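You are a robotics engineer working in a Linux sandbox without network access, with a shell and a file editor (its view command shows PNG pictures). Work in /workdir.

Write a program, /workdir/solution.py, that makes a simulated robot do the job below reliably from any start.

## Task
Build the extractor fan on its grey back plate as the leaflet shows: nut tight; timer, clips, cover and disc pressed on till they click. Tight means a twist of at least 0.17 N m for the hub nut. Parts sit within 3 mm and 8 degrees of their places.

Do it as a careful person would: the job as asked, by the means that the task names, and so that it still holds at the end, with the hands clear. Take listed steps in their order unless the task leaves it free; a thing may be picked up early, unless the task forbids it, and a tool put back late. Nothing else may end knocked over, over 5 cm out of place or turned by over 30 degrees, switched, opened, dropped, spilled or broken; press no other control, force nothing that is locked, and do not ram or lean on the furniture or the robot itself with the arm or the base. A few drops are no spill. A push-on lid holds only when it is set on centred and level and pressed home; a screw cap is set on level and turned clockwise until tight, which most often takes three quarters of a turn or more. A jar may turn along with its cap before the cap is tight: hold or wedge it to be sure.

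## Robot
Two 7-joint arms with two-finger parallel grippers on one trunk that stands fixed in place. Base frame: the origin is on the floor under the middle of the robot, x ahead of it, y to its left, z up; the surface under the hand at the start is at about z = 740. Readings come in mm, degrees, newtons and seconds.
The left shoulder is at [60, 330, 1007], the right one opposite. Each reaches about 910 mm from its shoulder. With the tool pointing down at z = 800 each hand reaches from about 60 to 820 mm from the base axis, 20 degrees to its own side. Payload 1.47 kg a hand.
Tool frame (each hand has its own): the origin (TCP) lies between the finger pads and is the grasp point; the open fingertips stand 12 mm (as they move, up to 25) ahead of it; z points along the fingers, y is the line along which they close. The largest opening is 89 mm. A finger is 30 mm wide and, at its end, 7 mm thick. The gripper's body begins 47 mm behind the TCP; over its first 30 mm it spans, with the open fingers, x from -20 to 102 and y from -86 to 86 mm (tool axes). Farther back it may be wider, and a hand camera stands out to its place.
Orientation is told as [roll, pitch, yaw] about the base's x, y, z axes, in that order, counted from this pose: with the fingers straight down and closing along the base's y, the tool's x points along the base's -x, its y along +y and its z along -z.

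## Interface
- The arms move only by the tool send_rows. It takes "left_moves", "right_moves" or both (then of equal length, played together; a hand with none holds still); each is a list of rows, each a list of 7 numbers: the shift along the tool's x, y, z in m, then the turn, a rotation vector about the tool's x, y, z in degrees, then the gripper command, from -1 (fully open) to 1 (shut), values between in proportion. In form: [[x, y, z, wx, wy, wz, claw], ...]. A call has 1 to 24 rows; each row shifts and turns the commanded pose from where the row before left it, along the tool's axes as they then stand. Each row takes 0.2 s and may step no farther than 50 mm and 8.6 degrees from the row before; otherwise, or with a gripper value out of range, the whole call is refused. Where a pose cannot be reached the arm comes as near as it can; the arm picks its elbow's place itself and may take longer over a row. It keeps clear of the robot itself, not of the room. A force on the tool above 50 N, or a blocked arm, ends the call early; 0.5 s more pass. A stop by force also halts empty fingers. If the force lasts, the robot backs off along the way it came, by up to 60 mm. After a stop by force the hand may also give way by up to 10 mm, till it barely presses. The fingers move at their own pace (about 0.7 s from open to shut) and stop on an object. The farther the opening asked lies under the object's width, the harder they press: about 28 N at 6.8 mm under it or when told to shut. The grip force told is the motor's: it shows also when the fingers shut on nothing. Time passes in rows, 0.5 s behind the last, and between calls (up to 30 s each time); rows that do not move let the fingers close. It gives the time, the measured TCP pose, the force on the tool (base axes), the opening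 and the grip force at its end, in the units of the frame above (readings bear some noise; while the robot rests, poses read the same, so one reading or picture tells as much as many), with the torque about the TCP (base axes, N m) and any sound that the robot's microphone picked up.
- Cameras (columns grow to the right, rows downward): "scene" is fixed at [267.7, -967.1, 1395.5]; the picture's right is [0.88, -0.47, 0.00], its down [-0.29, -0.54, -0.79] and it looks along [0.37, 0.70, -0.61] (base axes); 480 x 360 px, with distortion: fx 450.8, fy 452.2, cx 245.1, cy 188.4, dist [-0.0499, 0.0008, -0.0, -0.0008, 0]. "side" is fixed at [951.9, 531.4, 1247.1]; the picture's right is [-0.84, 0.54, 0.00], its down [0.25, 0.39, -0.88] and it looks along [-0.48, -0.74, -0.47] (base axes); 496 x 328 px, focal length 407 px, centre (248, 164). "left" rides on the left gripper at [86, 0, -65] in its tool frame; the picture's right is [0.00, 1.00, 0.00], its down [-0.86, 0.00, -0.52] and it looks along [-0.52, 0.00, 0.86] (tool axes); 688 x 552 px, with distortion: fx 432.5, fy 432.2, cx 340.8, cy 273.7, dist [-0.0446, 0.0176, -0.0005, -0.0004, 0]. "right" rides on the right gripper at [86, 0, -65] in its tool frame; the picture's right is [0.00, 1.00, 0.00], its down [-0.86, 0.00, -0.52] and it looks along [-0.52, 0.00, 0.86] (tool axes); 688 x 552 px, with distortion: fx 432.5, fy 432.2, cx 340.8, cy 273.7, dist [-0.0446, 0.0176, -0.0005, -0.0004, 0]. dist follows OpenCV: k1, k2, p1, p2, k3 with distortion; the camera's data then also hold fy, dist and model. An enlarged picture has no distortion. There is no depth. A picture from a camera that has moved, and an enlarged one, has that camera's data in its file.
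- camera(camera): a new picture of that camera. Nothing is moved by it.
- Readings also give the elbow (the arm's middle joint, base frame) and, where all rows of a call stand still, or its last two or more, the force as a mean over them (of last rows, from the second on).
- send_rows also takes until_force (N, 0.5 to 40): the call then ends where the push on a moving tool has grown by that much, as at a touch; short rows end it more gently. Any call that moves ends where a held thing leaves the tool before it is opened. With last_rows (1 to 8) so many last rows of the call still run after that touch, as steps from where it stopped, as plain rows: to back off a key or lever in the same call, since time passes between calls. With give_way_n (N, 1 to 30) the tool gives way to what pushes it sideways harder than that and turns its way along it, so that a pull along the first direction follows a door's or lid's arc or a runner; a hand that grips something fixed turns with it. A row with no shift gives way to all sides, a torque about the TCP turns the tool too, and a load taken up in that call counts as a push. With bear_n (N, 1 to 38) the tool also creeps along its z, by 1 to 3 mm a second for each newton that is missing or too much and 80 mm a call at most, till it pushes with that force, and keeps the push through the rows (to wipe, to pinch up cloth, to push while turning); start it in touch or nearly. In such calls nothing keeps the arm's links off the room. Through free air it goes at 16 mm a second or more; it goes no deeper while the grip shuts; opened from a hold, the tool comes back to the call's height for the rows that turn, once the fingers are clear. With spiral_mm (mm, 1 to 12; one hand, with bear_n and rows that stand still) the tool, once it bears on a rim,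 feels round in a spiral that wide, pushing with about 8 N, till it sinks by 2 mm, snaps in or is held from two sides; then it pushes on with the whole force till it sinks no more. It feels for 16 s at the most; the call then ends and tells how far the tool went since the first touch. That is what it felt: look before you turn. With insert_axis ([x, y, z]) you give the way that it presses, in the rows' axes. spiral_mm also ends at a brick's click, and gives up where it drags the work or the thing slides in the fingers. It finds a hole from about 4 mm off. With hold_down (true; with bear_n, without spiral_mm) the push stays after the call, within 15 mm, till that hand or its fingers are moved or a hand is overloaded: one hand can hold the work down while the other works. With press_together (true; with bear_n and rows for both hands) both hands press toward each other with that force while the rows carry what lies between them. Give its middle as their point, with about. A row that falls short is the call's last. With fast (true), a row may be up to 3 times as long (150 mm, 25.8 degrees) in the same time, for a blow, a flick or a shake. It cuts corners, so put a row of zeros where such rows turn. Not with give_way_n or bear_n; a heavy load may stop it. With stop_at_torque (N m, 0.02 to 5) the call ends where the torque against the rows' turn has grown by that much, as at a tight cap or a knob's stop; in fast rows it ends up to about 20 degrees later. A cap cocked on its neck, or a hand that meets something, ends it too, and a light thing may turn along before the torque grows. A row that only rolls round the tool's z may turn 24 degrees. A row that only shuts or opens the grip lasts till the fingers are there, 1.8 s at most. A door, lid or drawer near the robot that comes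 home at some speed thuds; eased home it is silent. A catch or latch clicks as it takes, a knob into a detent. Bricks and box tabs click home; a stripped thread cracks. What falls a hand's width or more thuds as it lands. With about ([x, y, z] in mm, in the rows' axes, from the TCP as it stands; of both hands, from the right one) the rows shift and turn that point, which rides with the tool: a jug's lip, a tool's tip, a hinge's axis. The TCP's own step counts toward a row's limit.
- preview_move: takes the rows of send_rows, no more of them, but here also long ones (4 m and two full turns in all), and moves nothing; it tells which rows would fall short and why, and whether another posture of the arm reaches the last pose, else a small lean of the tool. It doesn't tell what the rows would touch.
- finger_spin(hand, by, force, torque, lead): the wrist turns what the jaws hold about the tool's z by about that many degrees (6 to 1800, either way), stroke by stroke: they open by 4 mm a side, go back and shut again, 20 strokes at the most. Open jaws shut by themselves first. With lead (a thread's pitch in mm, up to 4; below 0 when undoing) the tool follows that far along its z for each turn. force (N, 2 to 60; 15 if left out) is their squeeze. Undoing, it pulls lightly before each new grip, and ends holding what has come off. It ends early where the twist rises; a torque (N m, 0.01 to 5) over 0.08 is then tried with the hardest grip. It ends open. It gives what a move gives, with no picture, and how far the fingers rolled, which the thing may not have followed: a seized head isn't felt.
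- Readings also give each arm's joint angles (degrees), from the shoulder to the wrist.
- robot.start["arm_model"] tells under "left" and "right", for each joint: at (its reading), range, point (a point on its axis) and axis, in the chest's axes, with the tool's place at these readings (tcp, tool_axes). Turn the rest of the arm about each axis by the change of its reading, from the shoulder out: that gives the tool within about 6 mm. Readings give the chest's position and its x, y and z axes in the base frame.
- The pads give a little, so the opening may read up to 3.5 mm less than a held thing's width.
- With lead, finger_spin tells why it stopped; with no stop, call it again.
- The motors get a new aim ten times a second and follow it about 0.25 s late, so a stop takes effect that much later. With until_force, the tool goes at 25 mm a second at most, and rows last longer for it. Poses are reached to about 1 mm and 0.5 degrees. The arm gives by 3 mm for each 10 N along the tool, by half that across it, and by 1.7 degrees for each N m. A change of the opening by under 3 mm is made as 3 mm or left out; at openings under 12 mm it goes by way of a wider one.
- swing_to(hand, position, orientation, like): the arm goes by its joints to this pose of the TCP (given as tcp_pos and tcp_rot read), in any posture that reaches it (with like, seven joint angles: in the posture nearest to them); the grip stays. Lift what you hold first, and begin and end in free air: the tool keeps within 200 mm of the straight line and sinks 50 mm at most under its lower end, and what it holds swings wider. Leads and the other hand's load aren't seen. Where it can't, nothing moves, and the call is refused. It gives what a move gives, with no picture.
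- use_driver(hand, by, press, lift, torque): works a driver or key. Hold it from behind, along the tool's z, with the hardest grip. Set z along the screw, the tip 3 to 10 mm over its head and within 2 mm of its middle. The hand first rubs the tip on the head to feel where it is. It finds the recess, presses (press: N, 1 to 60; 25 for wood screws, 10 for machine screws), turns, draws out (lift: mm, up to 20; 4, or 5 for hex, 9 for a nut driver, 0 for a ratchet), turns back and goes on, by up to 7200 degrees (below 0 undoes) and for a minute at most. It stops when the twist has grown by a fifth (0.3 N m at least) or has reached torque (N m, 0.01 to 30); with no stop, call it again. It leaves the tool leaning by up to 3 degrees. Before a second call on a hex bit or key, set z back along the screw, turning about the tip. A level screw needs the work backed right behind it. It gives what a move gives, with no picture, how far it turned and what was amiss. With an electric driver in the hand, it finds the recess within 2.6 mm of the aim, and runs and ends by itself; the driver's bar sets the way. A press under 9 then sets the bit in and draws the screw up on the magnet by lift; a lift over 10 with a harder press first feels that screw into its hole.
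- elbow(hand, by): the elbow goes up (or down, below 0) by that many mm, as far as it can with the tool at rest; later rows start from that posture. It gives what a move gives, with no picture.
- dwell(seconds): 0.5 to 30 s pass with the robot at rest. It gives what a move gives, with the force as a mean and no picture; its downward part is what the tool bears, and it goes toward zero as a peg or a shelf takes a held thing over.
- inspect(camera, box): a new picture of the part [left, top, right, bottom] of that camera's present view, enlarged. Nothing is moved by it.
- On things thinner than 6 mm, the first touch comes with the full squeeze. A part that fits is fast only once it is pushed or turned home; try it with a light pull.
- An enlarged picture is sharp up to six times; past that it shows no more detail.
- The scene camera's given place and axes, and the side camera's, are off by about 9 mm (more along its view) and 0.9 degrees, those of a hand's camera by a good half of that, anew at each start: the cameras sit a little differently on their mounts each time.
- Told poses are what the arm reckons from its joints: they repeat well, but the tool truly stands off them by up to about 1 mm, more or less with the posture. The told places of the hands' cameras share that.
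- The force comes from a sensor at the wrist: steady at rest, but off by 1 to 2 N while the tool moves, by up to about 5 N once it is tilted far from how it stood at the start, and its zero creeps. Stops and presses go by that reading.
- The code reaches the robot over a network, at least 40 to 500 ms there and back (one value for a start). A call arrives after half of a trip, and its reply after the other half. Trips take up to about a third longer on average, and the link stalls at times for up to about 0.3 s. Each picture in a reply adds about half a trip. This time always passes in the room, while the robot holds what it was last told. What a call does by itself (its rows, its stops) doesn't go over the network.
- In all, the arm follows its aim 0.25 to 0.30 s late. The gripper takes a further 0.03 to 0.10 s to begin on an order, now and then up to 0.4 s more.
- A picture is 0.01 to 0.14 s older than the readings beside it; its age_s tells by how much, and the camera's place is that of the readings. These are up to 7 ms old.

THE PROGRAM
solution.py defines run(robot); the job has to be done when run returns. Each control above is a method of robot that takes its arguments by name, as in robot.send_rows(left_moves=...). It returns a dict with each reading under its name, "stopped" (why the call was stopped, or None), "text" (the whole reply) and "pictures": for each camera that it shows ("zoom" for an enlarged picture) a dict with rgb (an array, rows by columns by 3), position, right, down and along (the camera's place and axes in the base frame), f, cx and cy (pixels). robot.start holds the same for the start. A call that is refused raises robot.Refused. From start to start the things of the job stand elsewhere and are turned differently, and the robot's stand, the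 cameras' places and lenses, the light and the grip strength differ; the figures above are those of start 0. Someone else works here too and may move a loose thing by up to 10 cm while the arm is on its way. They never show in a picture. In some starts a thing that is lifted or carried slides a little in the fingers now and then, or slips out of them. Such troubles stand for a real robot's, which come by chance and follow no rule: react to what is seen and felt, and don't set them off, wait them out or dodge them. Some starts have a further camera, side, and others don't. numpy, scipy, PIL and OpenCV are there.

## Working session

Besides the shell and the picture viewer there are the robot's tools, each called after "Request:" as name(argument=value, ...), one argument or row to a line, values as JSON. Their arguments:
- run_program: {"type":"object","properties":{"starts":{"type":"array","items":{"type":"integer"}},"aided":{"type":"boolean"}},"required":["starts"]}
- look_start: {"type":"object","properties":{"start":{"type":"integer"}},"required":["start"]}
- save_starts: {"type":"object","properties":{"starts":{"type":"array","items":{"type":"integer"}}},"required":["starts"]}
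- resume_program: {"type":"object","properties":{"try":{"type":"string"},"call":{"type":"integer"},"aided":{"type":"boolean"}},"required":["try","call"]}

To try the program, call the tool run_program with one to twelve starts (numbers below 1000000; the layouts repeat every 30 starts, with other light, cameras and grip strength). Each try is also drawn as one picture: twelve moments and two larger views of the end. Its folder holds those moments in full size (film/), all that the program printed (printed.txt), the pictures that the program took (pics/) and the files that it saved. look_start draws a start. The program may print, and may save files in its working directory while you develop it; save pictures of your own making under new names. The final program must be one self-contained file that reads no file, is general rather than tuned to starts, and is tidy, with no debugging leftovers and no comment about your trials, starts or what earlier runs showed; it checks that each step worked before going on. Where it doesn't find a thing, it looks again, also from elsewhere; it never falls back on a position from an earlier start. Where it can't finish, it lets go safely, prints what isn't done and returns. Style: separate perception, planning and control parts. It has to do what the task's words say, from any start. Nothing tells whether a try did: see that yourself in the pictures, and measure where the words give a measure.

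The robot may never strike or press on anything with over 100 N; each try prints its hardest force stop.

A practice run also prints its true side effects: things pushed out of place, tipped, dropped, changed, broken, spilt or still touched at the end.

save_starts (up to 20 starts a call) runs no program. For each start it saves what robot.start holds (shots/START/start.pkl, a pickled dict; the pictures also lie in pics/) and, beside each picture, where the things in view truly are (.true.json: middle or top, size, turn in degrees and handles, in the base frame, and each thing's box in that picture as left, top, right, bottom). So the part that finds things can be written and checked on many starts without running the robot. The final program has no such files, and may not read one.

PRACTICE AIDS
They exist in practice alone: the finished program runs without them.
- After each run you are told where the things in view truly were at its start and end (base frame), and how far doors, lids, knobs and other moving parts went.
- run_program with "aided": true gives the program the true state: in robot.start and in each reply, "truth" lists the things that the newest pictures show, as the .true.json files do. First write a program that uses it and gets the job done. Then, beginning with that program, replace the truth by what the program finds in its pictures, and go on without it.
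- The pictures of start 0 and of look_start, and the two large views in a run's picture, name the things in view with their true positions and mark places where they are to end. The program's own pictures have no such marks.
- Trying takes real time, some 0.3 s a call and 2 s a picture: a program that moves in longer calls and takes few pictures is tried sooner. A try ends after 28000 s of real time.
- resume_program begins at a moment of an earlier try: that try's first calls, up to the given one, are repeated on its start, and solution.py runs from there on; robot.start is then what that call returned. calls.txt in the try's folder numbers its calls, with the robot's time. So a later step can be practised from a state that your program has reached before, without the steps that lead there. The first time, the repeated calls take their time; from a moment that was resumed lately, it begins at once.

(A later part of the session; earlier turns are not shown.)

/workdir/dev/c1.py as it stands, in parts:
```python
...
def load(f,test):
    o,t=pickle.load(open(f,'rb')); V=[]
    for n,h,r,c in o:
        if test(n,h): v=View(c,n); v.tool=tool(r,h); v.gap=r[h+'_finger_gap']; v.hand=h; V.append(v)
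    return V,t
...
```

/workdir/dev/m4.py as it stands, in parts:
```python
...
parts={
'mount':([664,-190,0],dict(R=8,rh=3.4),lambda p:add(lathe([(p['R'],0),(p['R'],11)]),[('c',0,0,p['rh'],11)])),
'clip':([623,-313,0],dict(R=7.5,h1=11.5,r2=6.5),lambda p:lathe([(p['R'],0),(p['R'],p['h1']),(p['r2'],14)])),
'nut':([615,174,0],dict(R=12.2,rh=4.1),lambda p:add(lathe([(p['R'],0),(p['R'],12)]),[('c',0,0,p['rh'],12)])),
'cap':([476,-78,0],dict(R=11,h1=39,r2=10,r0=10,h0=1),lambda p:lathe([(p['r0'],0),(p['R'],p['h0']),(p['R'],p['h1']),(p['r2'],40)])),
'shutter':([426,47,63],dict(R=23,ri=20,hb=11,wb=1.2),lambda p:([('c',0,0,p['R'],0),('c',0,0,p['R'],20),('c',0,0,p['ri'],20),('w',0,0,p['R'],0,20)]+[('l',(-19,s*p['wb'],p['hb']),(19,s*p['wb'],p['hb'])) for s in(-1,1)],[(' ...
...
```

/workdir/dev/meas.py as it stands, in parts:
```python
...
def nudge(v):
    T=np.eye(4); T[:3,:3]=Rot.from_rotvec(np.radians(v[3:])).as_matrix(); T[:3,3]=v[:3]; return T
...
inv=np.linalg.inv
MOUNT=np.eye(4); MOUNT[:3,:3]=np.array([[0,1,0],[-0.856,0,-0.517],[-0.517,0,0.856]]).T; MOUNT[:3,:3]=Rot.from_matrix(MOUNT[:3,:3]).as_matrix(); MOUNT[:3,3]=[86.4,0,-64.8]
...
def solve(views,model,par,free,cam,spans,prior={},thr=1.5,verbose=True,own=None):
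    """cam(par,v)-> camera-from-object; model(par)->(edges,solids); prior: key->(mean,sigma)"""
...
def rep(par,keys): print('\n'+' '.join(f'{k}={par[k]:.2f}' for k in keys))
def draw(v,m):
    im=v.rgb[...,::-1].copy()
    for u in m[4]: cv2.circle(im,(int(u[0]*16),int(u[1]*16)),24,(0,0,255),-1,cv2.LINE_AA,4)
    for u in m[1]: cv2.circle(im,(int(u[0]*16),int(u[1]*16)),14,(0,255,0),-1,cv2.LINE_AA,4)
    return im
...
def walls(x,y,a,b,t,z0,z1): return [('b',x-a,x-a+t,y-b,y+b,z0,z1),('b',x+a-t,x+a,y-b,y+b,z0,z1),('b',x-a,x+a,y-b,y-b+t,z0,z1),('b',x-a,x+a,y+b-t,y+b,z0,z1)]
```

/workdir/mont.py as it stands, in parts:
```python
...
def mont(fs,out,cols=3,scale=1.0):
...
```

View /workdir/pics/m.png

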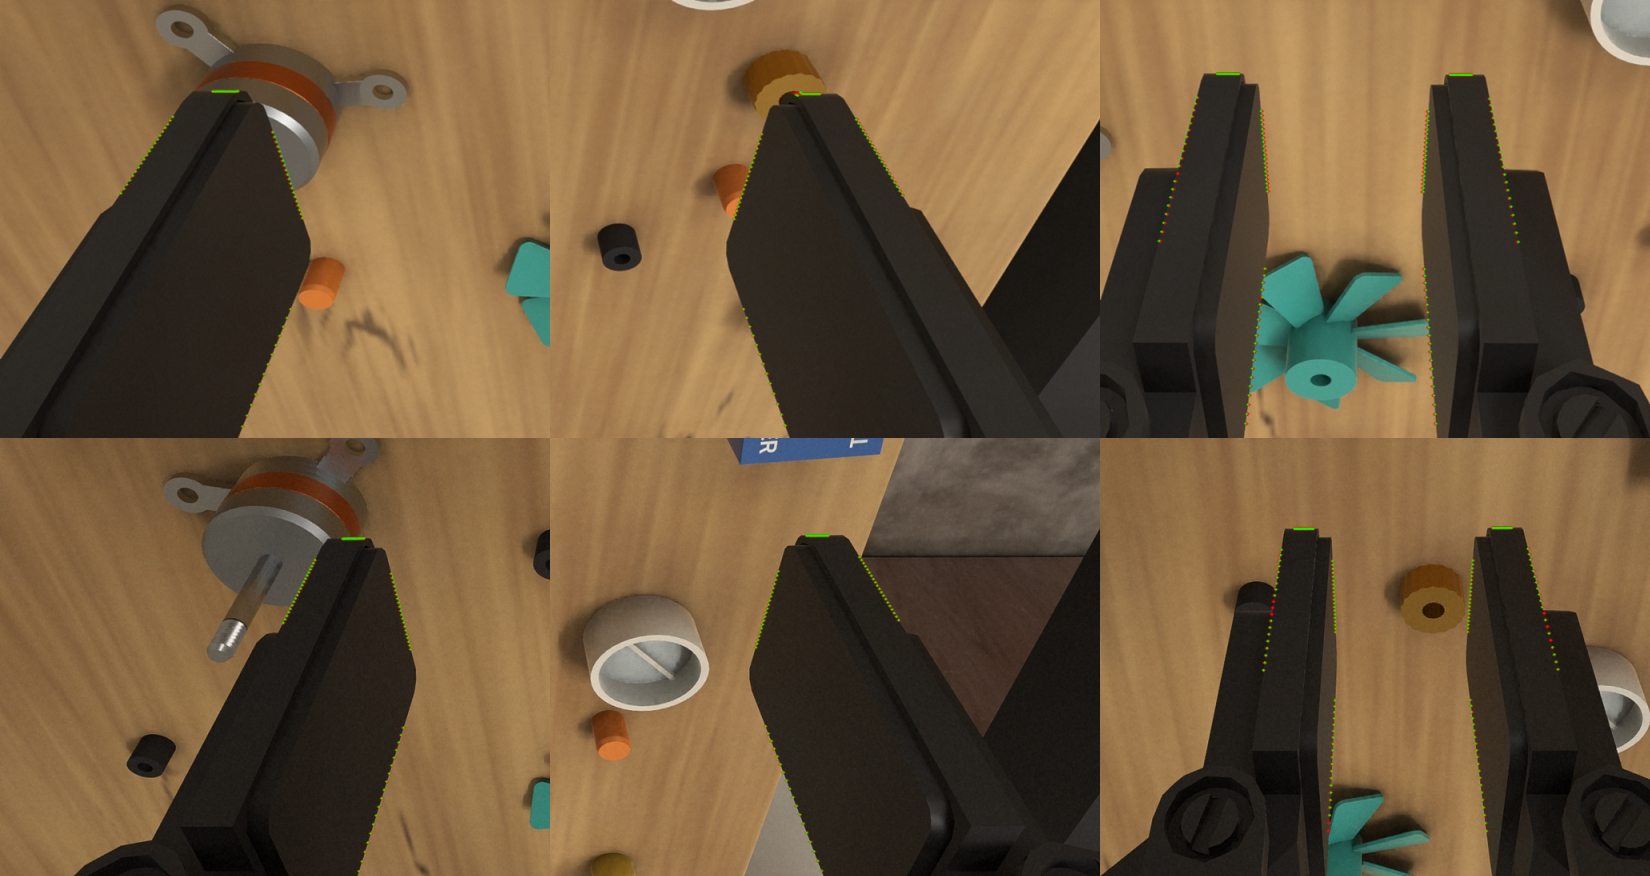

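```bash
cd /workdir/dev; cat m4.py m5.py; python3 - <<'E'
import pickle
D=pickle.load(open('../runs/007_start0/parts.pkl','rb'))
print(type(D),len(D)); x=D[0] if isinstance(D,list) else list(D.values())[0]
print([type(y) for y in x], [ (y if isinstance(y,(str,int,float)) else None) for y in x])
E
```

```text
from meas import *
import sys; sys.path.insert(0,'..'); from mont import mont
D=pickle.load(open('../runs/007_start0/parts.pkl','rb'))
CAL={'right':[-3.76,-3.07,-7.01,-.47,-.53,.25],'left':[0,0,0,0,0,0]}
def lathe(prof): # list of (r,z) going up
    E=[];S=[]
    for i,(r,z) in enumerate(prof):
        E.append(('c',0,0,r,z))
        if i and z>prof[i-1][1]:
            if r==prof[i-1][0]: E.append(('w',0,0,r,prof[i-1][1],z))
            for k in range(3): S.append(('r',0,0,0,min(prof[i-1][0]+(r-prof[i-1][0])*k/3,prof[i-1][0]+(r-prof[i-1][0])*(k+1)/3),prof[i-1][1]+(z-prof[i-1][1])*k/3-.13*(k>0),prof[i-1][1]+(z-prof[i-1][1])*(k+1)/3+.13*(k<2)))
    return E,S
def add(a,E=[],S=[]): return a[0]+E,a[1]+S
def motor(p):
    E,S=lathe([(p['R'],0),(p['R'],p['b0']),(p['R'],p['b1']),(p['R'],p['h1']),(p['r2'],p['H']),(p['rs'],p['H']),(p['rs'],p['hs'])])
    E+=[('c',0,0,p['rt'],66),('w',0,0,p['rth'],p['hs'],63)]; S+=[('r',0,0,0,3.5,50,63)]
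    for a in np.radians([0,120,240]):
        x,y=40*np.cos(a),40*np.sin(a); E+=[('c',x,y,p['re'],p['he']),('c',x,y,p['rh'],p['he'])]
        t=np.array([-np.sin(a),np.cos(a),0]); u=np.array([np.cos(a),np.sin(a),0])
        for s in(-1,1): E+=[('l',tuple(u*23+t*s*p['wa']+[0,0,p['ha']]),tuple(u*33+t*s*p['wa']+[0,0,p['ha']]))]
    return E,S
def cover(p):
    E,S=lathe([(p['R'],p['H']),(p['R'],p['h1']),(p['r2'],102)])
    E+=rect(0,0,100,85,p['H'])+rect(0,0,100,85,0)+[('l',(a,b,0),(a,b,p['H'])) for a in(-100,100) for b in(-85,85)]
    return E,S+[('b',-100,100,-85,85,0,p['H'])]
parts={
'mount':([664,-190,0],dict(R=8,rh=3.4),lambda p:add(lathe([(p['R'],0),(p['R'],11)]),[('c',0,0,p['rh'],11)])),
'clip':([623,-313,0],dict(R=7.5,h1=11.5,r2=6.5),lambda p:lathe([(p['R'],0),(p['R'],p['h1']),(p['r2'],14)])),
'nut':([615,174,0],dict(R=12.2,rh=4.1),lambda p:add(lathe([(p['R'],0),(p['R'],12)]),[('c',0,0,p['rh'],12)])),
'cap':([476,-78,0],dict(R=11,h1=39,r2=10,r0=10,h0=1),lambda p:lathe([(p['r0'],0),(p['R'],p['h0']),(p['R'],p['h1']),(p['r2'],40)])),
'shutter':([426,47,63],dict(R=23,ri=20,hb=11,wb=1.2),lambda p:([('c',0,0,p['R'],0),('c',0,0,p['R'],20),('c',0,0,p['ri'],20),('w',0,0,p['R'],0,20)]+[('l',(-19,s*p['wb'],p['hb']),(19,s*p['wb'],p['hb'])) for s in(-1,1)],[('r',0,0,p['ri'],p['R'],0,20),('r',0,0,0,p['R'],0,8)])),
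'disc':([428,-515,0],dict(R=28,h1=16,r2=26),lambda p:lathe([(p['R'],0),(p['R'],p['h1']),(p['r2'],18)])),
'motor':([773,-96,-123],dict(R=22,b0=8,b1=15,h1=23,r2=20.5,H=25,rs=3.9,hs=53,rt=2,rth=3.8,re=8,rh=3.6,he=3,wa=4.5,ha=3),motor),
'imp':([542,68,0],dict(R=15,rh=4.3),lambda p:([('c',0,0,p['R'],27),('c',0,0,p['rh'],27),('w',0,0,p['R'],16,27)],[('r',0,0,0,p['R'],0,27)])),
'timer':([546,210,-12],dict(a=16,b=22,rd=5,hd=24.2,H=24,h0=1.5),lambda p:(rect(0,0,p['a'],p['b'],p['H'])+[('c',0,0,p['rd'],p['hd'])]+[('l',(s*p['a'],t*p['b'],2),(s*p['a'],t*p['b'],24)) for s in(-1,1) for t in(-1,1)],[('b',-p['a'],p['a'],-p['b'],p['b'],0,p['H'])])),
'cover':([591,-564,-86],dict(R=23,h1=100.5,r2=21.5,H=88),cover)}
def run(name):
    (X,Y,A),par,model=parts[name]; geo=list(par); par=dict(par,X=X,Y=Y,Z=740,A=A)
    L=[(n,h,c) for n,h,pi,ya,r,c in D if (n==name or name=='cover' and n=='boss') and not(n=='imp' and pi<0)]
    V=[View(c['pictures']['zoom'],'abcdefghijkl'[i]) for i,(n,h,c) in enumerate(L)]; hand=L[0][1]
    noise=[f'n{v.name}{j}' for v in V for j in range(3)]; par.update({k:0. for k in noise}); prior={k:(0,1.0 if hand=='right' else 4) for k in noise}
    cam=lambda p,v:inv(v.told@nudge(CAL[hand])@nudge([p[f'n{v.name}{j}'] for j in range(3)]+[0,0,0]))@nudge([p['X'],p['Y'],p['Z'],0,0,p['A']])
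    own=lambda v:v.name
    solve(V,model,par,['X','Y']+noise,cam,[4,3,3,2,1.5],prior,own=own,verbose=False)
    solve(V,model,par,['X','Y','A']+noise+geo,cam,[2,2,1.5,1,1,.7,.5,.4],dict(prior,**{k:(par[k],1.0) for k in geo}),own=own,verbose=False)
    M=solve(V,model,par,['X','Y','A']+noise+geo,cam,[.4],prior,own=own); rep(par,['X','Y','A']+geo)
    return [draw(v,m) for v,m in zip(V,M)],V,[cam(par,v) for v in V]
if __name__=='__main__':
    ims={}
    for n in parts: print(n,end=' '); ims[n]=run(n)[0]
    mont([ims['motor'][0],ims['motor'][1],ims['shutter'][1],ims['cover'][0],ims['cover'][4],ims['cover'][6]],'../pics/m.png',3,.9)
from m4 import *
import m4
# left calibration from the timer's white dot and the impeller
V=[(n,View(c['pictures']['zoom'],n)) for n,h,pi,ya,r,c in D if n=='timer']
_,Vt,Ts=run('timer')
def res(x): return np.concatenate([(inv(v.told@nudge(x))@[546,210,762,1]-T@[0,0,22,1])[:3] for v,T in zip(Vt,Ts)]+[x[3:]*3])
r=least_squares(res,np.zeros(6)); print(r.x,r.fun); CAL['left']=list(r.x)
parts['motor'][0][:2]=[778.2,-88]; parts['motor'][1].update(b0=8,b1=15,h1=23,H=24.5)
parts['cover'][1].update(R=22,r2=20.5,h1=100,H=87.5)
ims={}
for n in ['timer','nut','cap','shutter','motor','imp','cover']: print(n,end=' '); ims[n]=run(n)[0]
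mont([ims['motor'][0],ims['motor'][1],ims['shutter'][1],ims['cap'][1],ims['nut'][1],ims['imp'][1]],'../pics/m.png',3,.9)
<class 'list'> 36
[<class 'str'>, <class 'str'>, <class 'int'>, <class 'int'>, <class 'dict'>, <class 'dict'>] ['timer', 'left', 31, -90, None, None]
```

```bash
mkdir -p /workdir/src; cd /workdir/src; cat > 1_geometry.py <<'E'
"""Builds the extractor fan on its back plate, as the leaflet shows.

The file has five parts: geometry, the shapes of the things, perception, planning, control.
The job itself comes last. Lengths are in mm, angles in degrees, and a pose is a 4 x 4 matrix.
"""
import itertools
from dataclasses import dataclass, field

import cv2
import numpy as np
from numpy.linalg import inv, norm
from scipy.spatial.transform import Rotation

# ======================================================================================
# Geometry
# ======================================================================================

TABLE_Z = 740.0
FINGERS_DOWN = np.diag([-1.0, 1.0, -1.0])


def pose(position=(0, 0, 0), turn=(0, 0, 0)):
    """The pose with this position and rotation vector."""
    matrix = np.eye(4)
    matrix[:3, :3] = Rotation.from_rotvec(turn, degrees=True).as_matrix()
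    matrix[:3, 3] = position
    return matrix


def upright(x, y, z, yaw=0.0):
    return pose((x, y, z), (0, 0, yaw))


def tool_pose(position, roll_pitch_yaw):
    """The pose of a tool, from the figures that the robot tells."""
    matrix = pose(position)
    matrix[:3, :3] = Rotation.from_euler('xyz', roll_pitch_yaw, degrees=True).as_matrix() @ FINGERS_DOWN
    return matrix


def turn_of(matrix):
    return Rotation.from_matrix(matrix[:3, :3]).as_rotvec(degrees=True)


def yaw_of(matrix):
    return np.degrees(np.arctan2(matrix[1, 0], matrix[0, 0]))


def lean_of(matrix):
    """The angle between a pose's z axis and the vertical, whichever way it points."""
    return np.degrees(np.arccos(min(1.0, abs(matrix[2, 2]))))


def carry(matrix, points):
    return np.asarray(points, float) @ matrix[:3, :3].T + matrix[:3, 3]


def wrap(angle, period=360.0):
    return (angle + period / 2) % period - period / 2


def heading(angle):
    return np.array([np.cos(np.radians(angle)), np.sin(np.radians(angle))])


def apart(first, second):
    """The level distance between two poses."""
    return norm(first[:2, 3] - second[:2, 3])


@dataclass
class Solid:
    """An upright box (half: its two half widths) or tube (half: its radius)."""
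    at: tuple
    half: tuple
    bottom: float
    top: float
    bore: float = 0.0

    def level_distance(self, points):
        offset = points[..., :2] - self.at
        if len(self.half) == 1:
            return norm(offset, axis=-1) - self.half[0]
        beyond = np.abs(offset) - self.half
        return norm(np.maximum(beyond, 0), axis=-1) + np.minimum(beyond.max(axis=-1), 0)

    def hides(self, points, ways, lengths):
        """Which rays, from points along unit ways for these lengths, pass through the solid."""
        skin = 0.15
        offset = points[:, :2] - self.at

        def slab(start, way, low, high):
            ends = (np.array([[low + skin], [high - skin]]) - start) / np.where(abs(way) < 1e-9, 1e-9, way)
            return ends.min(axis=0), ends.max(axis=0)

        def circle(radius):
            a = (ways[:, :2] ** 2).sum(axis=1) + 1e-12
            b = (offset * ways[:, :2]).sum(axis=1)
            root = np.sqrt(np.maximum(b * b - a * ((offset ** 2).sum(axis=1) - radius ** 2), 0))
            return (-b - root) / a, (-b + root) / a

        def inside(*spans):
            spans += (slab(points[:, 2], ways[:, 2], self.bottom, self.top), (0 * lengths, lengths))
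            return np.maximum(np.min([s[1] for s in spans], axis=0) - np.max([s[0] for s in spans], axis=0), 0)

        if len(self.half) == 2:
            return inside(*(slab(offset[:, k], ways[:, k], -self.half[k], self.half[k]) for k in (0, 1))) > 0.2
        hollow = inside(circle(self.bore + skin)) if self.bore else 0
        return inside(circle(self.half[0] - skin)) - hollow > 0.2


class Shape:
    """The edges that a thing shows in pictures and the solids that it fills, in its own frame."""

    def __init__(self):
        self.points, self.tangents = np.zeros((0, 3)), np.zeros((0, 3))
        self.walls, self.solids = [], []

    def _edge(self, points, tangents):
        self.points = np.vstack([self.points, points])
        self.tangents = np.vstack([self.tangents, tangents])
        return self

    def ring(self, radius, z, at=(0, 0)):
        count = int(np.clip(4 * radius, 14, 56))
        cos, sin = heading(np.arange(count) * 360 / count)
        return self._edge(np.c_[at[0] + radius * cos, at[1] + radius * sin, 0 * cos + z], np.c_[-sin, cos, 0 * cos])

    def line(self, start, end, count=None):
        way = np.subtract(end, start, dtype=float)
        count = count or int(np.clip(norm(way) / 2.5, 4, 24))
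        shares = np.linspace(0.08, 0.92, count)[:, None]
        return self._edge(start + way * shares, way / norm(way) + 0 * shares)

    def rectangle(self, half, z, at=(0, 0)):
        corners = [(at[0] + i * half[0], at[1] + j * half[1], z) for i, j in ((1, 1), (-1, 1), (-1, -1), (1, -1))]
        for k in range(4):
            self.line(corners[k - 1], corners[k])
        return self

    def tube(self, radius, bottom, top, at=(0, 0), bore=0.0, outlined=True):
        self.solids.append(Solid(at, (radius,), bottom, top, bore))
        if outlined:
            self.walls.append(self.solids[-1])
        return self

    def box(self, half, bottom, top, at=(0, 0)):
        self.solids.append(Solid(at, half, bottom, top))
        return self

    def fence(self, half, thickness, bottom, top, at=(0, 0)):
        """Four thin walls round a rectangle."""
        t = thickness / 2
        for side in (-1, 1):
            self.box((t, half[1]), bottom, top, (at[0] + side * (half[0] - t), at[1]))
            self.box((half[0], t), bottom, top, (at[0], at[1] + side * (half[1] - t)))
        return self

    def edges_from(self, eye):
        """All edge points and their tangents, with the outlines of round walls as this eye sees them."""
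        points, tangents = [self.points], [self.tangents]
        for wall in self.walls:
            offset = eye[:2] - wall.at
            towards = np.degrees(np.arctan2(offset[1], offset[0]))
            aside = np.degrees(np.arccos(wall.half[0] / max(norm(offset), wall.half[0])))
            count = int(np.clip((wall.top - wall.bottom) / 2, 3, 9))
            heights = wall.bottom + (wall.top - wall.bottom) * np.linspace(0.12, 0.88, count)
            for side in (-1, 1):
                spot = wall.at + wall.half[0] * heading(towards + side * aside)
                points.append(np.c_[np.tile(spot, (count, 1)), heights])
                tangents.append(np.tile([0.0, 0.0, 1.0], (count, 1)))
        return np.vstack(points), np.vstack(tangents)

    def hides(self, points, eye):
        lengths = norm(eye - points, axis=1)
        ways = (eye - points) / lengths[:, None]
        hidden = np.zeros(len(points), bool)
        for solid in self.solids:
            hidden |= solid.hides(points, ways, lengths)
        return hidden

    def clearance(self, points):
        """How far each point stays from the solids, beside or above them."""
        return np.min([np.maximum(solid.level_distance(points), points[..., 2] - solid.top)
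                       for solid in self.solids], axis=0)


E
cat > 3_percept.py <<'E'
# ======================================================================================
# Perception
# ======================================================================================

NOMINAL_MOUNT = pose((86.4, 0, -64.8), (0, -31.13, 0)) @ pose(turn=(0, 0, 90))


class View:
    """A hand camera's picture, freed of distortion, and the pose that it was taken from."""

    def __init__(self, picture, tool, gap, mount):
        self.rgb, self.tool, self.gap, self.camera = picture['rgb'], tool, gap, tool @ mount
        self.focal, self.centre = picture['f'], np.array([picture['cx'], picture['cy']])
        self.size = self.rgb.shape[1::-1]
        if picture.get('dist') is not None:
            lens = np.array([[self.focal, 0, self.centre[0]], [0, picture['fy'], self.centre[1]], [0, 0, 1]])
            ideal = lens.copy()
            ideal[1, 1] = self.focal
            maps = cv2.initUndistortRectifyMap(lens, np.array(picture['dist'], float), None, ideal,
                                               self.size, cv2.CV_32FC1)
            self.rgb = cv2.remap(self.rgb, *maps, cv2.INTER_CUBIC, borderMode=cv2.BORDER_REPLICATE)
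        self.tone = cv2.GaussianBlur(16 * np.sqrt(self.rgb.astype(np.float32) + 4), (0, 0), 0.9)

    def project(self, points):
        """The pixels and depths of points in the base frame."""
        local = carry(inv(self.camera), points)
        depths = np.maximum(local[..., 2], 1.0)
        return local[..., :2] / depths[..., None] * self.focal + self.centre, depths

    def shows(self, pixels, margin=4):
        return ((pixels > margin) & (pixels < np.subtract(self.size, margin + 1))).all(axis=-1)

    def hidden(self, points, others):
        """Which points lie behind the fingers or behind one of the other things."""
        hidden = np.zeros(len(points), bool)
        for shape, place in [(finger_solids(self.gap), self.tool)] + [(o.kind.shape, o.place) for o in others]:
            back = inv(place)
            hidden |= shape.hides(carry(back, points), carry(back, self.camera[:3, 3]))
        return hidden

    def edges(self, shape, place, others=None):
        """The visible edge points of a shape: base frame, pixel, normal in the picture, depth."""
        eye = carry(inv(place), self.camera[:3, 3])
        local, tangents = shape.edges_from(eye)
        points = carry(place, local)
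        pixels, depths = self.project(points)
        ways = self.project(carry(place, local + 0.1 * tangents))[0] - pixels
        lengths = norm(ways, axis=1)
        keep = self.shows(pixels) & (lengths > 0.025 * self.focal / depths) & ~shape.hides(local, eye)
        if others is not None:
            keep &= ~self.hidden(points, others)
        normals = ways[keep, ::-1] * (-1, 1) / lengths[keep, None]
        return points[keep], pixels[keep], normals, depths[keep]

    def nearest_edges(self, pixels, normals, reach):
        """Along each normal, the offset (pixels) and strength of the likeliest edge within reach."""
        steps = np.arange(-reach - 2, reach + 3, dtype=np.float32)
        lines = pixels[:, None] + normals[:, None] * steps[None, :, None]
        along = (normals[:, ::-1] * (-1, 1))[:, None]
        profiles = sum(sample(self.tone, lines + k * along) for k in (-1.2, 0, 1.2)) / 3
        slopes = norm(profiles[:, 2:] - profiles[:, :-2], axis=2) / 2
        before, middle, after, steps = slopes[:, :-2], slopes[:, 1:-1], slopes[:, 2:], steps[2:-2]
        peaks = np.where((middle >= after) & (middle > before), middle, 0)
        best = np.arange(len(pixels)), np.argmax(np.sqrt(peaks) * np.exp(-1.5 * (steps / reach) ** 2), axis=1)
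        fine = 0.5 * (before - after)[best] / np.minimum((before - 2 * middle + after)[best], -1e-6)
        return steps[best[1]] + np.clip(fine, -1, 1), peaks[best]


def sample(image, pixels):
    pixels = pixels.astype(np.float32)
    return cv2.remap(image, pixels[..., 0], pixels[..., 1], cv2.INTER_LINEAR, borderMode=cv2.BORDER_REPLICATE)


def fit_edges(shape, place, views, spread, reaches, others=None, pivot=(0, 0, 0)):
    """Moves a shape till its edges lie on those in the views. Gives the pose and its support (0 to 1).

    spread says how far the pose may be off, along and about its own axes through the pivot;
    reaches are the distances (mm) over which edges are sought, round by round.
    """
    spread = np.array(spread, float)
    free = spread > 0
    start, shift, support = place @ pose(pivot), np.zeros(6), 0.0
    for reach in reaches:
        rows, misses, weights, grains = [], [], [], []
        frame = start @ pose(shift[:3], shift[3:])
        for view in views:
            points, pixels, normals, depths = view.edges(shape, frame @ inv(pose(pivot)), others)
            if not len(points):
                continue
            grain = depths / view.focal
            offsets, strengths = view.nearest_edges(pixels, normals, max(2, round(reach / np.median(grain))))
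            slant = ((pixels - view.centre) * normals).sum(axis=1) / view.focal
            pushes = np.c_[normals, -slant] @ view.camera[:3, :3].T @ frame[:3, :3]
            rows.append(np.c_[pushes, np.radians(np.cross(carry(inv(frame), points), pushes))][:, free])
            misses.append(offsets * grain)
            weights.append(strengths ** 2 / (strengths ** 2 + 2.5 ** 2))
            grains.append(grain)
        if sum(map(len, rows)) < 12:
            return place, 0.0
        rows, misses, weights, grains = map(np.concatenate, (rows, misses, weights, grains))
        scale, step = np.maximum(0.6 * grains, reach / 4), np.zeros(free.sum())
        for _ in range(8):
            trust = weights / (1 + ((misses - rows @ step) / scale) ** 2) / (2 * scale) ** 2
            step = np.linalg.solve(rows.T @ (rows * trust[:, None]) + np.diag(spread[free] ** -2),
                                   rows.T @ (trust * misses) - shift[free] / spread[free] ** 2)
        shift[free] += step
        support = np.mean(weights * np.exp(-((misses - rows @ step) / np.maximum(grains, 0.3)) ** 2))
    return start @ pose(shift[:3], shift[3:]) @ inv(pose(pivot)), support


def find_mount(whole, enlarged):
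    """Where a camera truly sits on its hand, from the outline of the open fingers, and the support.

    The views have to be made with the nominal mount.
    """
    fingers, tool = finger_outline(), whole.tool
    points, pixels, normals, _ = whole.edges(fingers, tool)
    darkness = -cv2.GaussianBlur(whole.tone.mean(axis=2), (0, 0), 2)
    inwards = np.where(points_inward(pixels, normals)[:, None], normals, -normals)
    across, along = np.arange(-16, 16.1, 1.0), np.arange(-30, 30.1, 2.0)
    shifts = np.array(list(itertools.product(across, across, along)))
    best = max(np.array_split(shifts, 8), key=lambda s: 0)
E
cd /workdir/dev; python3 - <<'E'
from meas import *
T=nudge([86.4,0,-64.8,0,-31.13,0])@nudge([0,0,0,0,0,90]); print(T,MOUNT)
E
```

```text
[[  0.    -0.86  -0.52  86.4 ]
 [  1.     0.     0.     0.  ]
 [  0.    -0.52   0.86 -64.8 ]
 [  0.     0.     0.     1.  ]] [[  0.    -0.86  -0.52  86.4 ]
 [  1.     0.     0.     0.  ]
 [  0.    -0.52   0.86 -64.8 ]
 [  0.     0.     0.     1.  ]]
```

```bash
cd /workdir/src; cat > 2_shapes.py <<'E'
# ======================================================================================
# The shapes of the things
# ======================================================================================

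OPEN_GAP = 88.8
PIN_ANGLES = (0, 120, 240)
PINS = [tuple(40 * heading(angle)) for angle in PIN_ANGLES]
SEAT, CUP, FRAME = (-62, 0), (68, 50), (70, -45)


def tip_ahead(gap):
    """How far the fingertips stand ahead of the TCP at this opening."""
    return np.interp(gap, (0, 18, 31, 45, 56, 67, OPEN_GAP), (24.7, 25.3, 24.9, 23.6, 22.1, 19.7, 12.2))


def finger_outline():
    """The edges along which a hand's camera sees its own open fingers against the background."""
    shape = Shape()
    for side in (-1, 1):
        pad, back = side * 44.73, side * 51.74
        shape.line((-10, pad, 11.07), (9, pad, 11.07), 20).line((-15.42, pad, 5), (-15.42, pad, -21), 20)
        shape.line((15.37, back, 7), (15.37, back, -5), 20)
        shape.line((13.6, side * 47.2, 11.75), (13.6, side * 50.7, 11.75), 12)
    return shape


def finger_solids(gap):
    shape, tip = Shape(), tip_ahead(gap)
    for side in (-1, 1):
        shape.box((16, 4.3), tip - 40, tip + 0.5, (0, side * (gap / 2 + 3.6)))
        shape.box((8.5, 4), tip - 40, tip - 7, (0, side * (gap / 2 + 10)))
        shape.box((14, 20), tip - 70, tip - 36, (0, side * (gap / 2 + 19)))
    return shape


def plate_shape():
    shape = Shape().box((100, 85), 0, 4).fence((96.5, 81.5), 3, 4, 13).fence((19, 25), 2.5, 4, 12, FRAME)
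    shape.ring(27, 11.1, SEAT).ring(24.45, 11.1, SEAT).ring(23.45, 10, SEAT).tube(27, 4, 11, SEAT, 24, False)
    shape.ring(15, 17.9, CUP).ring(12.17, 17.9, CUP).ring(11.47, 16.85, CUP).tube(15, 4, 17.8, CUP, 11.9)
    shape.rectangle((4, 16), 4.06, FRAME).rectangle((19, 25), 12, FRAME).rectangle((100, 85), 4)
    for pin in PINS:
        shape.ring(1.76, 30, pin).tube(2.94, 4, 27.5, pin)
    return shape


def drum(radius, height, shoulder=None, crown=None):
    """An upright cylinder; above the height of a shoulder it narrows to the radius of its crown."""
    shape = Shape().ring(radius, 0).ring(radius, shoulder or height).tube(radius, 0, shoulder or height)
    return shape.ring(crown, height).tube(crown, 0, height, outlined=False) if crown else shape


def shutter_shape():
    shape = Shape().ring(23, 0).ring(23, 20).ring(20, 20).tube(23, 0, 20, bore=20).tube(23, 0, 8, outlined=False)
    return shape.line((-19, 1.15, 11), (19, 1.15, 11)).line((-19, -1.15, 11), (19, -1.15, 11))


def timer_shape():
    shape = Shape().box((16, 22), 0, 24).rectangle((16, 22), 24).ring(5, 24.2)
    for x, y in itertools.product((-16, 16), (-22, 22)):
        shape.line((x, y, 2), (x, y, 24))
    return shape


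def motor_shape():
    shape = drum(24, 28, 25.9, 22).ring(24, 8.9).ring(24, 16.5).tube(3.95, 28, 64).ring(2.9, 66)
    for angle, ear in zip(PIN_ANGLES, PINS):
        shape.ring(8.5, 2.9, ear).ring(3.6, 2.9, ear).tube(8.5, 0, 2.9, ear, outlined=False)
        shape.tube(6, 0, 2.9, tuple(29 * heading(angle)), outlined=False)
    return shape


def impeller_shape():
    return Shape().ring(15, 27).ring(4.3, 27).tube(15, 16, 27).tube(50, 0, 16, outlined=False)


def cover_shape():
    shape = Shape().box((100, 85), 0, 88).rectangle((100, 85), 88).rectangle((100, 85), 0)
    for x, y in itertools.product((-100, 100), (-85, 85)):
        shape.line((x, y, 0), (x, y, 88))
    return shape.ring(22, 100.4).ring(20.6, 102).ring(22, 88).tube(22, 88, 100.4).tube(20.6, 88, 102, outlined=False)


E
python3 - <<'E'
s=open('3_percept.py').read()
s=s[:s.index('def find_mount')]
s=s.replace('''        return steps[best[1]] + np.clip(fine, -1, 1), peaks[best]

''','''        return steps[best[1]] + np.clip(fine, -1, 1), peaks[best]

''')
s+='''def edge_field(tone, faint, blur):
    """The direction of the edges in a picture, as a vector of twice their angle; long where they are plain."""
    across, down = (cv2.Sobel(tone, cv2.CV_32F, *order, scale=1 / 8) for order in ((1, 0), (0, 1)))
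    xx, yy, xy = (across ** 2).sum(axis=2), (down ** 2).sum(axis=2), (across * down).sum(axis=2)
    return cv2.GaussianBlur(np.dstack([xx - yy, 2 * xy]) / (xx + yy + faint ** 2)[..., None], (0, 0), blur)


def doubled(normals):
    return np.c_[normals[:, 0] ** 2 - normals[:, 1] ** 2, 2 * normals[:, 0] * normals[:, 1]]


def sweep(shape, places, shifts, view, field, others=None):
    """Of these poses, each moved by each of the shifts, the one whose edges agree best with the view's."""
    best, best_score = places[0], -1.0
    for place in places:
        points, _, normals, _ = view.edges(shape, place, others)
        if len(points) < 12:
            continue
        for some in np.array_split(shifts, len(shifts) // 4000 + 1):
            pixels = view.project(points + some[:, None])[0]
            scores = ((sample(field, pixels) * doubled(normals)).sum(axis=2) * view.shows(pixels)).mean(axis=1)
            if scores.max() > best_score:
                best, best_score = pose(some[scores.argmax()]) @ place, scores.max()
    return best


def grid(*axes):
    """All combinations of offsets; each axis is given as (half range, step)."""
    return np.array(list(itertools.product(*(np.arange(-(half // step), half // step + 1) * step
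                                             for half, step in axes))), float)


def find_mount(whole, enlarged):
    """How a camera truly sits on its hand, from the outline of the open fingers, and the support.

    The views come with the nominal mount.
    """
    fingers = finger_outline()
    shifts = grid((16, 1), (16, 1), (32, 2)) @ whole.camera[:3, :3].T
    place = sweep(fingers, [whole.tool], shifts, whole, edge_field(whole.tone, 9, 2.5))
    place, _ = fit_edges(fingers, place, [whole], (3, 3, 3, 1, 1, 1), (2, 1.5, 1))
    place, support = fit_edges(fingers, place, enlarged, (3, 3, 3, 1, 1, 1), (0.8, 0.5, 0.3, 0.3))
    return inv(place) @ whole.camera, support


'''
open('3_percept.py','w').write(s)
E
cat > /workdir/build.sh <<'E'
#!/bin/sh
cd /workdir; cat src/[0-9]*.py > ${1:-dev/lib.py}
E
chmod +x /workdir/build.sh; /workdir/build.sh; cd /workdir/dev; cat > d1.py <<'E'
from lib import *
import pickle,glob,time
np.set_printoptions(suppress=True,precision=2,linewidth=200)
FILES=sorted(glob.glob('/workdir/runs/01[12]_*/o.pkl'))
def tl(r,h): return tool_pose(r[h+'_tcp_pos'],r[h+'_tcp_rot'])
def six(T): return np.r_[T[:3,3],turn_of(T)]
if __name__=='__main__':
  Mo=pickle.load(open('mounts.pkl','rb')); out={}
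  for f in FILES:
    o,t=pickle.load(open(f,'rb'))
    for hand in('left','right'):
        V={n:View(c,tl(r,h),88.8,NOMINAL_MOUNT) for n,h,r,c in o if h==hand and n in('fall','fL','fR')}
        t0=time.time(); M,s=find_mount(V['fall'],[V['fL'],V['fR']]); out[f,hand]=M
        P=fit_edges(finger_outline(),V['fall'].camera@inv(M),[V['fall']],(3,3,3,1,1,1),(.7,.5,.5))[0]; M2=inv(P)@V['fall'].camera
        print(f[14:25],hand,six(inv(NOMINAL_MOUNT)@M),round(s,2),round(time.time()-t0,1),six(inv(M)@M2),six(inv(NOMINAL_MOUNT)@M)-Mo[f] if hand=='right' else '')
  pickle.dump(out,open('fmounts.pkl','wb'))
E
python3 d1.py
```

```text
011_start0/ left [ 0.72 -3.32  4.39  0.26  0.63 -0.25] 0.99 0.7 [-0.12  0.26 -0.08  0.14  0.08 -0.02] 
011_start0/ right [-3.9  -2.48 -7.26 -0.35 -0.5   0.15] 0.99 0.6 [-0.21  0.55 -0.12  0.29  0.11 -0.03] [-0.35  0.06  0.03  0.09  0.05 -0.11]
011_start1/ left [ 5.46 -4.04 -4.78 -0.12  0.35 -0.13] 1.0 0.6 [ 0.02  0.23 -0.04  0.11  0.02  0.01] 
011_start1/ right [-3.13  0.06 -2.46  0.14 -0.05 -0.4 ] 0.99 0.6 [ 0.04  0.45 -0.13  0.25  0.01  0.01] [-0.02  0.23 -0.22  0.05 -0.09 -0.02]
012_start10 left [ 2.9  -7.88  0.07 -0.21  0.35  0.26] 0.99 0.6 [-0.12  0.25 -0.12  0.17  0.07 -0.04] 
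012_start10 right [ 3.25 -1.3  18.09 -0.17 -0.33  0.33] 0.99 0.6 [ 0.07  0.08 -0.01  0.04 -0.01  0.01] [ 0.1   0.16  0.04 -0.05 -0.09 -0.05]
012_start12 left [ 1.29  0.34  5.89 -0.24  0.29 -0.02] 0.99 0.6 [-0.13  0.23 -0.07  0.14  0.08 -0.02] 
012_start12 right [ 2.44 -1.1   6.56 -0.22  0.31 -0.28] 0.98 0.6 [ 0.08  0.35 -0.11  0.2  -0.01 -0.  ] [ 0.45  0.31 -0.13  0.12 -0.23  0.01]
012_start18 left [-1.6   1.83  3.38  0.82 -0.12 -0.79] 0.99 0.6 [-0.26  0.44 -0.15  0.28  0.15 -0.03] 
012_start18 right [-3.77 -4.34 -9.68  0.58 -0.73  0.39] 0.99 0.6 [-0.12  0.57 -0.15  0.28  0.07 -0.03] [ 0.28  0.34 -0.62 -0.05 -0.11 -0.02]
012_start27 left [-0.08 -3.07 -3.33  0.21  0.42  0.13] 0.98 0.6 [-0.69  0.44 -0.06  0.23  0.31 -0.07] 
012_start27 right [ 3.13 -0.39  0.52  0.65 -0.05  0.28] 0.98 0.6 [-0.1   0.36 -0.09  0.21  0.08  0.01] [-1.05  0.21 -0.31  0.12  0.17 -0.23]
012_start28 left [ 1.59  2.28 -6.05  0.26  0.11 -0.22] 0.98 0.6 [-0.    0.99 -0.3   0.56  0.03 -0.  ] 
012_start28 right [ 0.5  -0.4   7.28  0.15 -0.41  0.05] 0.99 0.6 [ 0.18  0.36 -0.1   0.25 -0.05  0.01] [ 0.87 -0.03  0.43  0.24 -0.25  0.34]
012_start3/ left [ 6.24  2.53  2.73  0.18 -0.33 -0.04] 0.97 0.5 [ 0.26  0.38 -0.05  0.23 -0.08  0.02] 
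012_start3/ right [ 9.11 -0.28  5.62 -0.34  0.16  0.09] 0.97 0.6 [ 0.01  0.39 -0.13  0.22  0.01 -0.02] [ 0.43  0.07  0.23  0.07 -0.21  0.  ]
012_start6/ left [-2.66  1.11 -6.29 -0.39 -0.25  0.06] 0.99 0.6 [-0.16  0.4  -0.09  0.2   0.09 -0.04] 
012_start6/ right [-1.88  3.47  8.32  0.   -0.51  0.42] 0.99 0.6 [-0.02  0.32 -0.08  0.19  0.03 -0.02] [-0.27 -0.07  0.15  0.03 -0.03 -0.01]
```

```bash
cd /workdir/dev; cat > m6.py <<'E'
import m4
from m4 import *
import lib
FM=pickle.load(open('fmounts.pkl','rb')); f0='/workdir/runs/011_start0/o.pkl'
def run(name,show=None):
    (X,Y,A),par,model=parts[name]; geo=list(par); par=dict(par,X=X,Y=Y,Z=740,A=A)
    L=[(n,h,c,r) for n,h,pi,ya,r,c in D if (n==name or name=='cover' and n=='boss')]
    V=[View(c['pictures']['zoom'],'abcdefghijkl'[i]) for i,(n,h,c,r) in enumerate(L)]; hand=L[0][1]
    for v,l in zip(V,L): v.cam=lib.tool_pose(l[3][hand+'_tcp_pos'],l[3][hand+'_tcp_rot'])@FM[f0,hand]
    if name=='imp': V=V[:2]
    noise=[f'n{v.name}{j}' for v in V for j in range(3)]; par.update({k:0. for k in noise}); prior={k:(0,0.7) for k in noise}
    cam=lambda p,v:inv(v.cam@nudge([p[f'n{v.name}{j}'] for j in range(3)]+[0,0,0]))@nudge([p['X'],p['Y'],p['Z'],0,0,p['A']])
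    own=lambda v:v.name
    solve(V,model,par,['X','Y']+noise,cam,[3,2,1.5],prior,own=own,verbose=False)
    solve(V,model,par,['X','Y','A']+noise+geo,cam,[1.5,1,1,.7,.5,.4],dict(prior,**{k:(par[k],1.0) for k in geo}),own=own,verbose=False)
    M=solve(V,model,par,['X','Y','A']+noise+geo,cam,[.4],prior,own=own); rep(par,['X','Y','A']+geo); print(np.array([par[k] for k in noise]))
    return [draw(v,m) for v,m in zip(V,M)]
parts['motor'][0][:2]=[778.2,-88]; parts['motor'][1].update(R=24,b0=8.9,b1=16.5,h1=25.9,H=28,r2=22,hs=55,rt=2.9,re=8.5,wa=6)
parts['cover'][1].update(R=22,r2=20.6,h1=100.4,H=87.5); parts['disc'][1].update(h1=15)
ims={}
for n in parts: print(n,end=' '); ims[n]=run(n)
mont([ims['motor'][0],ims['motor'][1],ims['shutter'][0],ims['shutter'][1],ims['cap'][1],ims['nut'][1],ims['imp'][1],ims['timer'][1],ims['cover'][0],ims['cover'][4],ims['cover'][6],ims['disc'][1]],'../pics/m.png',4,.7)
E
python3 m6.py
```

```text
mount 0.4 413 med 0.017; 
X=664.02 Y=-189.04 A=-0.00 R=8.03 rh=3.43
[ 0.29 -0.22  0.38 -0.43  0.11 -0.22 -0.12  0.77 -0.  ]
clip 0.4 336 med 0.021; 
X=623.08 Y=-312.34 A=-0.00 R=7.53 h1=11.93 r2=6.82
[ 0.04  0.24  0.42  0.15  0.43 -0.16 -0.01 -1.06 -0.08]
nut 0.4 368 med 0.066; 
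X=614.44 Y=173.41 A=-0.00 R=12.30 rh=4.22
[ 0.19 -0.08 -0.18 -0.23 -0.04  0.06  0.04  0.07  0.06]
cap 0.4 428 med 0.021; 
X=475.43 Y=-78.19 A=-0.01 R=10.96 h1=38.94 r2=10.00 r0=10.79 h0=0.14
[ 0.31  0.23  0.04 -0.22 -0.    0.14 -0.35 -0.12  0.03]
shutter 0.4 627 med 0.022; 
X=425.62 Y=47.56 A=63.36 R=22.93 ri=19.86 hb=11.87 wb=1.10
[ 0.03 -0.21 -0.37 -0.35 -0.25  0.09  0.09  0.1  -0.02  0.41  0.29 -0.27]
disc 0.4 321 med 0.026; 
X=428.69 Y=-514.25 A=-0.00 R=28.09 h1=15.15 r2=26.08
[ 0.02  0.05  0.68 -0.24 -0.11 -0.3  -0.07 -0.3  -0.2 ]
motor 0.4 833 med 0.045; 
X=778.10 Y=-87.21 A=-122.20 R=23.98 b0=8.75 b1=16.43 h1=25.83 r2=21.94 H=27.87 rs=3.92 hs=54.84 rt=2.93 rth=3.79 re=8.55 rh=3.63 he=2.82 wa=6.10 ha=2.64
[-0.46 -0.58 -0.08  0.03  0.12  0.59]
imp 0.4 200 med 0.019; 
X=541.86 Y=68.23 A=0.00 R=14.97 rh=4.37
[-0.2   0.05  0.18  0.2   0.05 -0.18]
timer 0.4 692 med 0.02; 
X=545.47 Y=209.18 A=-11.63 a=15.96 b=21.95 rd=4.98 hd=24.07 H=23.41 h0=1.50
[-0.21  0.41  0.46 -0.17  0.2  -0.44  0.6   0.24 -0.35 -0.23 -0.28  0.32]
cover 0.4 1352 med 0.083; 
X=591.47 Y=-563.39 A=-85.55 R=22.09 h1=100.47 r2=20.58 H=86.67
[ 0.06 -0.43  0.22 -0.57 -0.45 -0.33 -0.28 -0.4  -0.58  0.57 -0.56  0.59 -0.25  0.38  0.69 -0.35 -0.53  0.1  -0.17 -0.82  0.1 ]
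```

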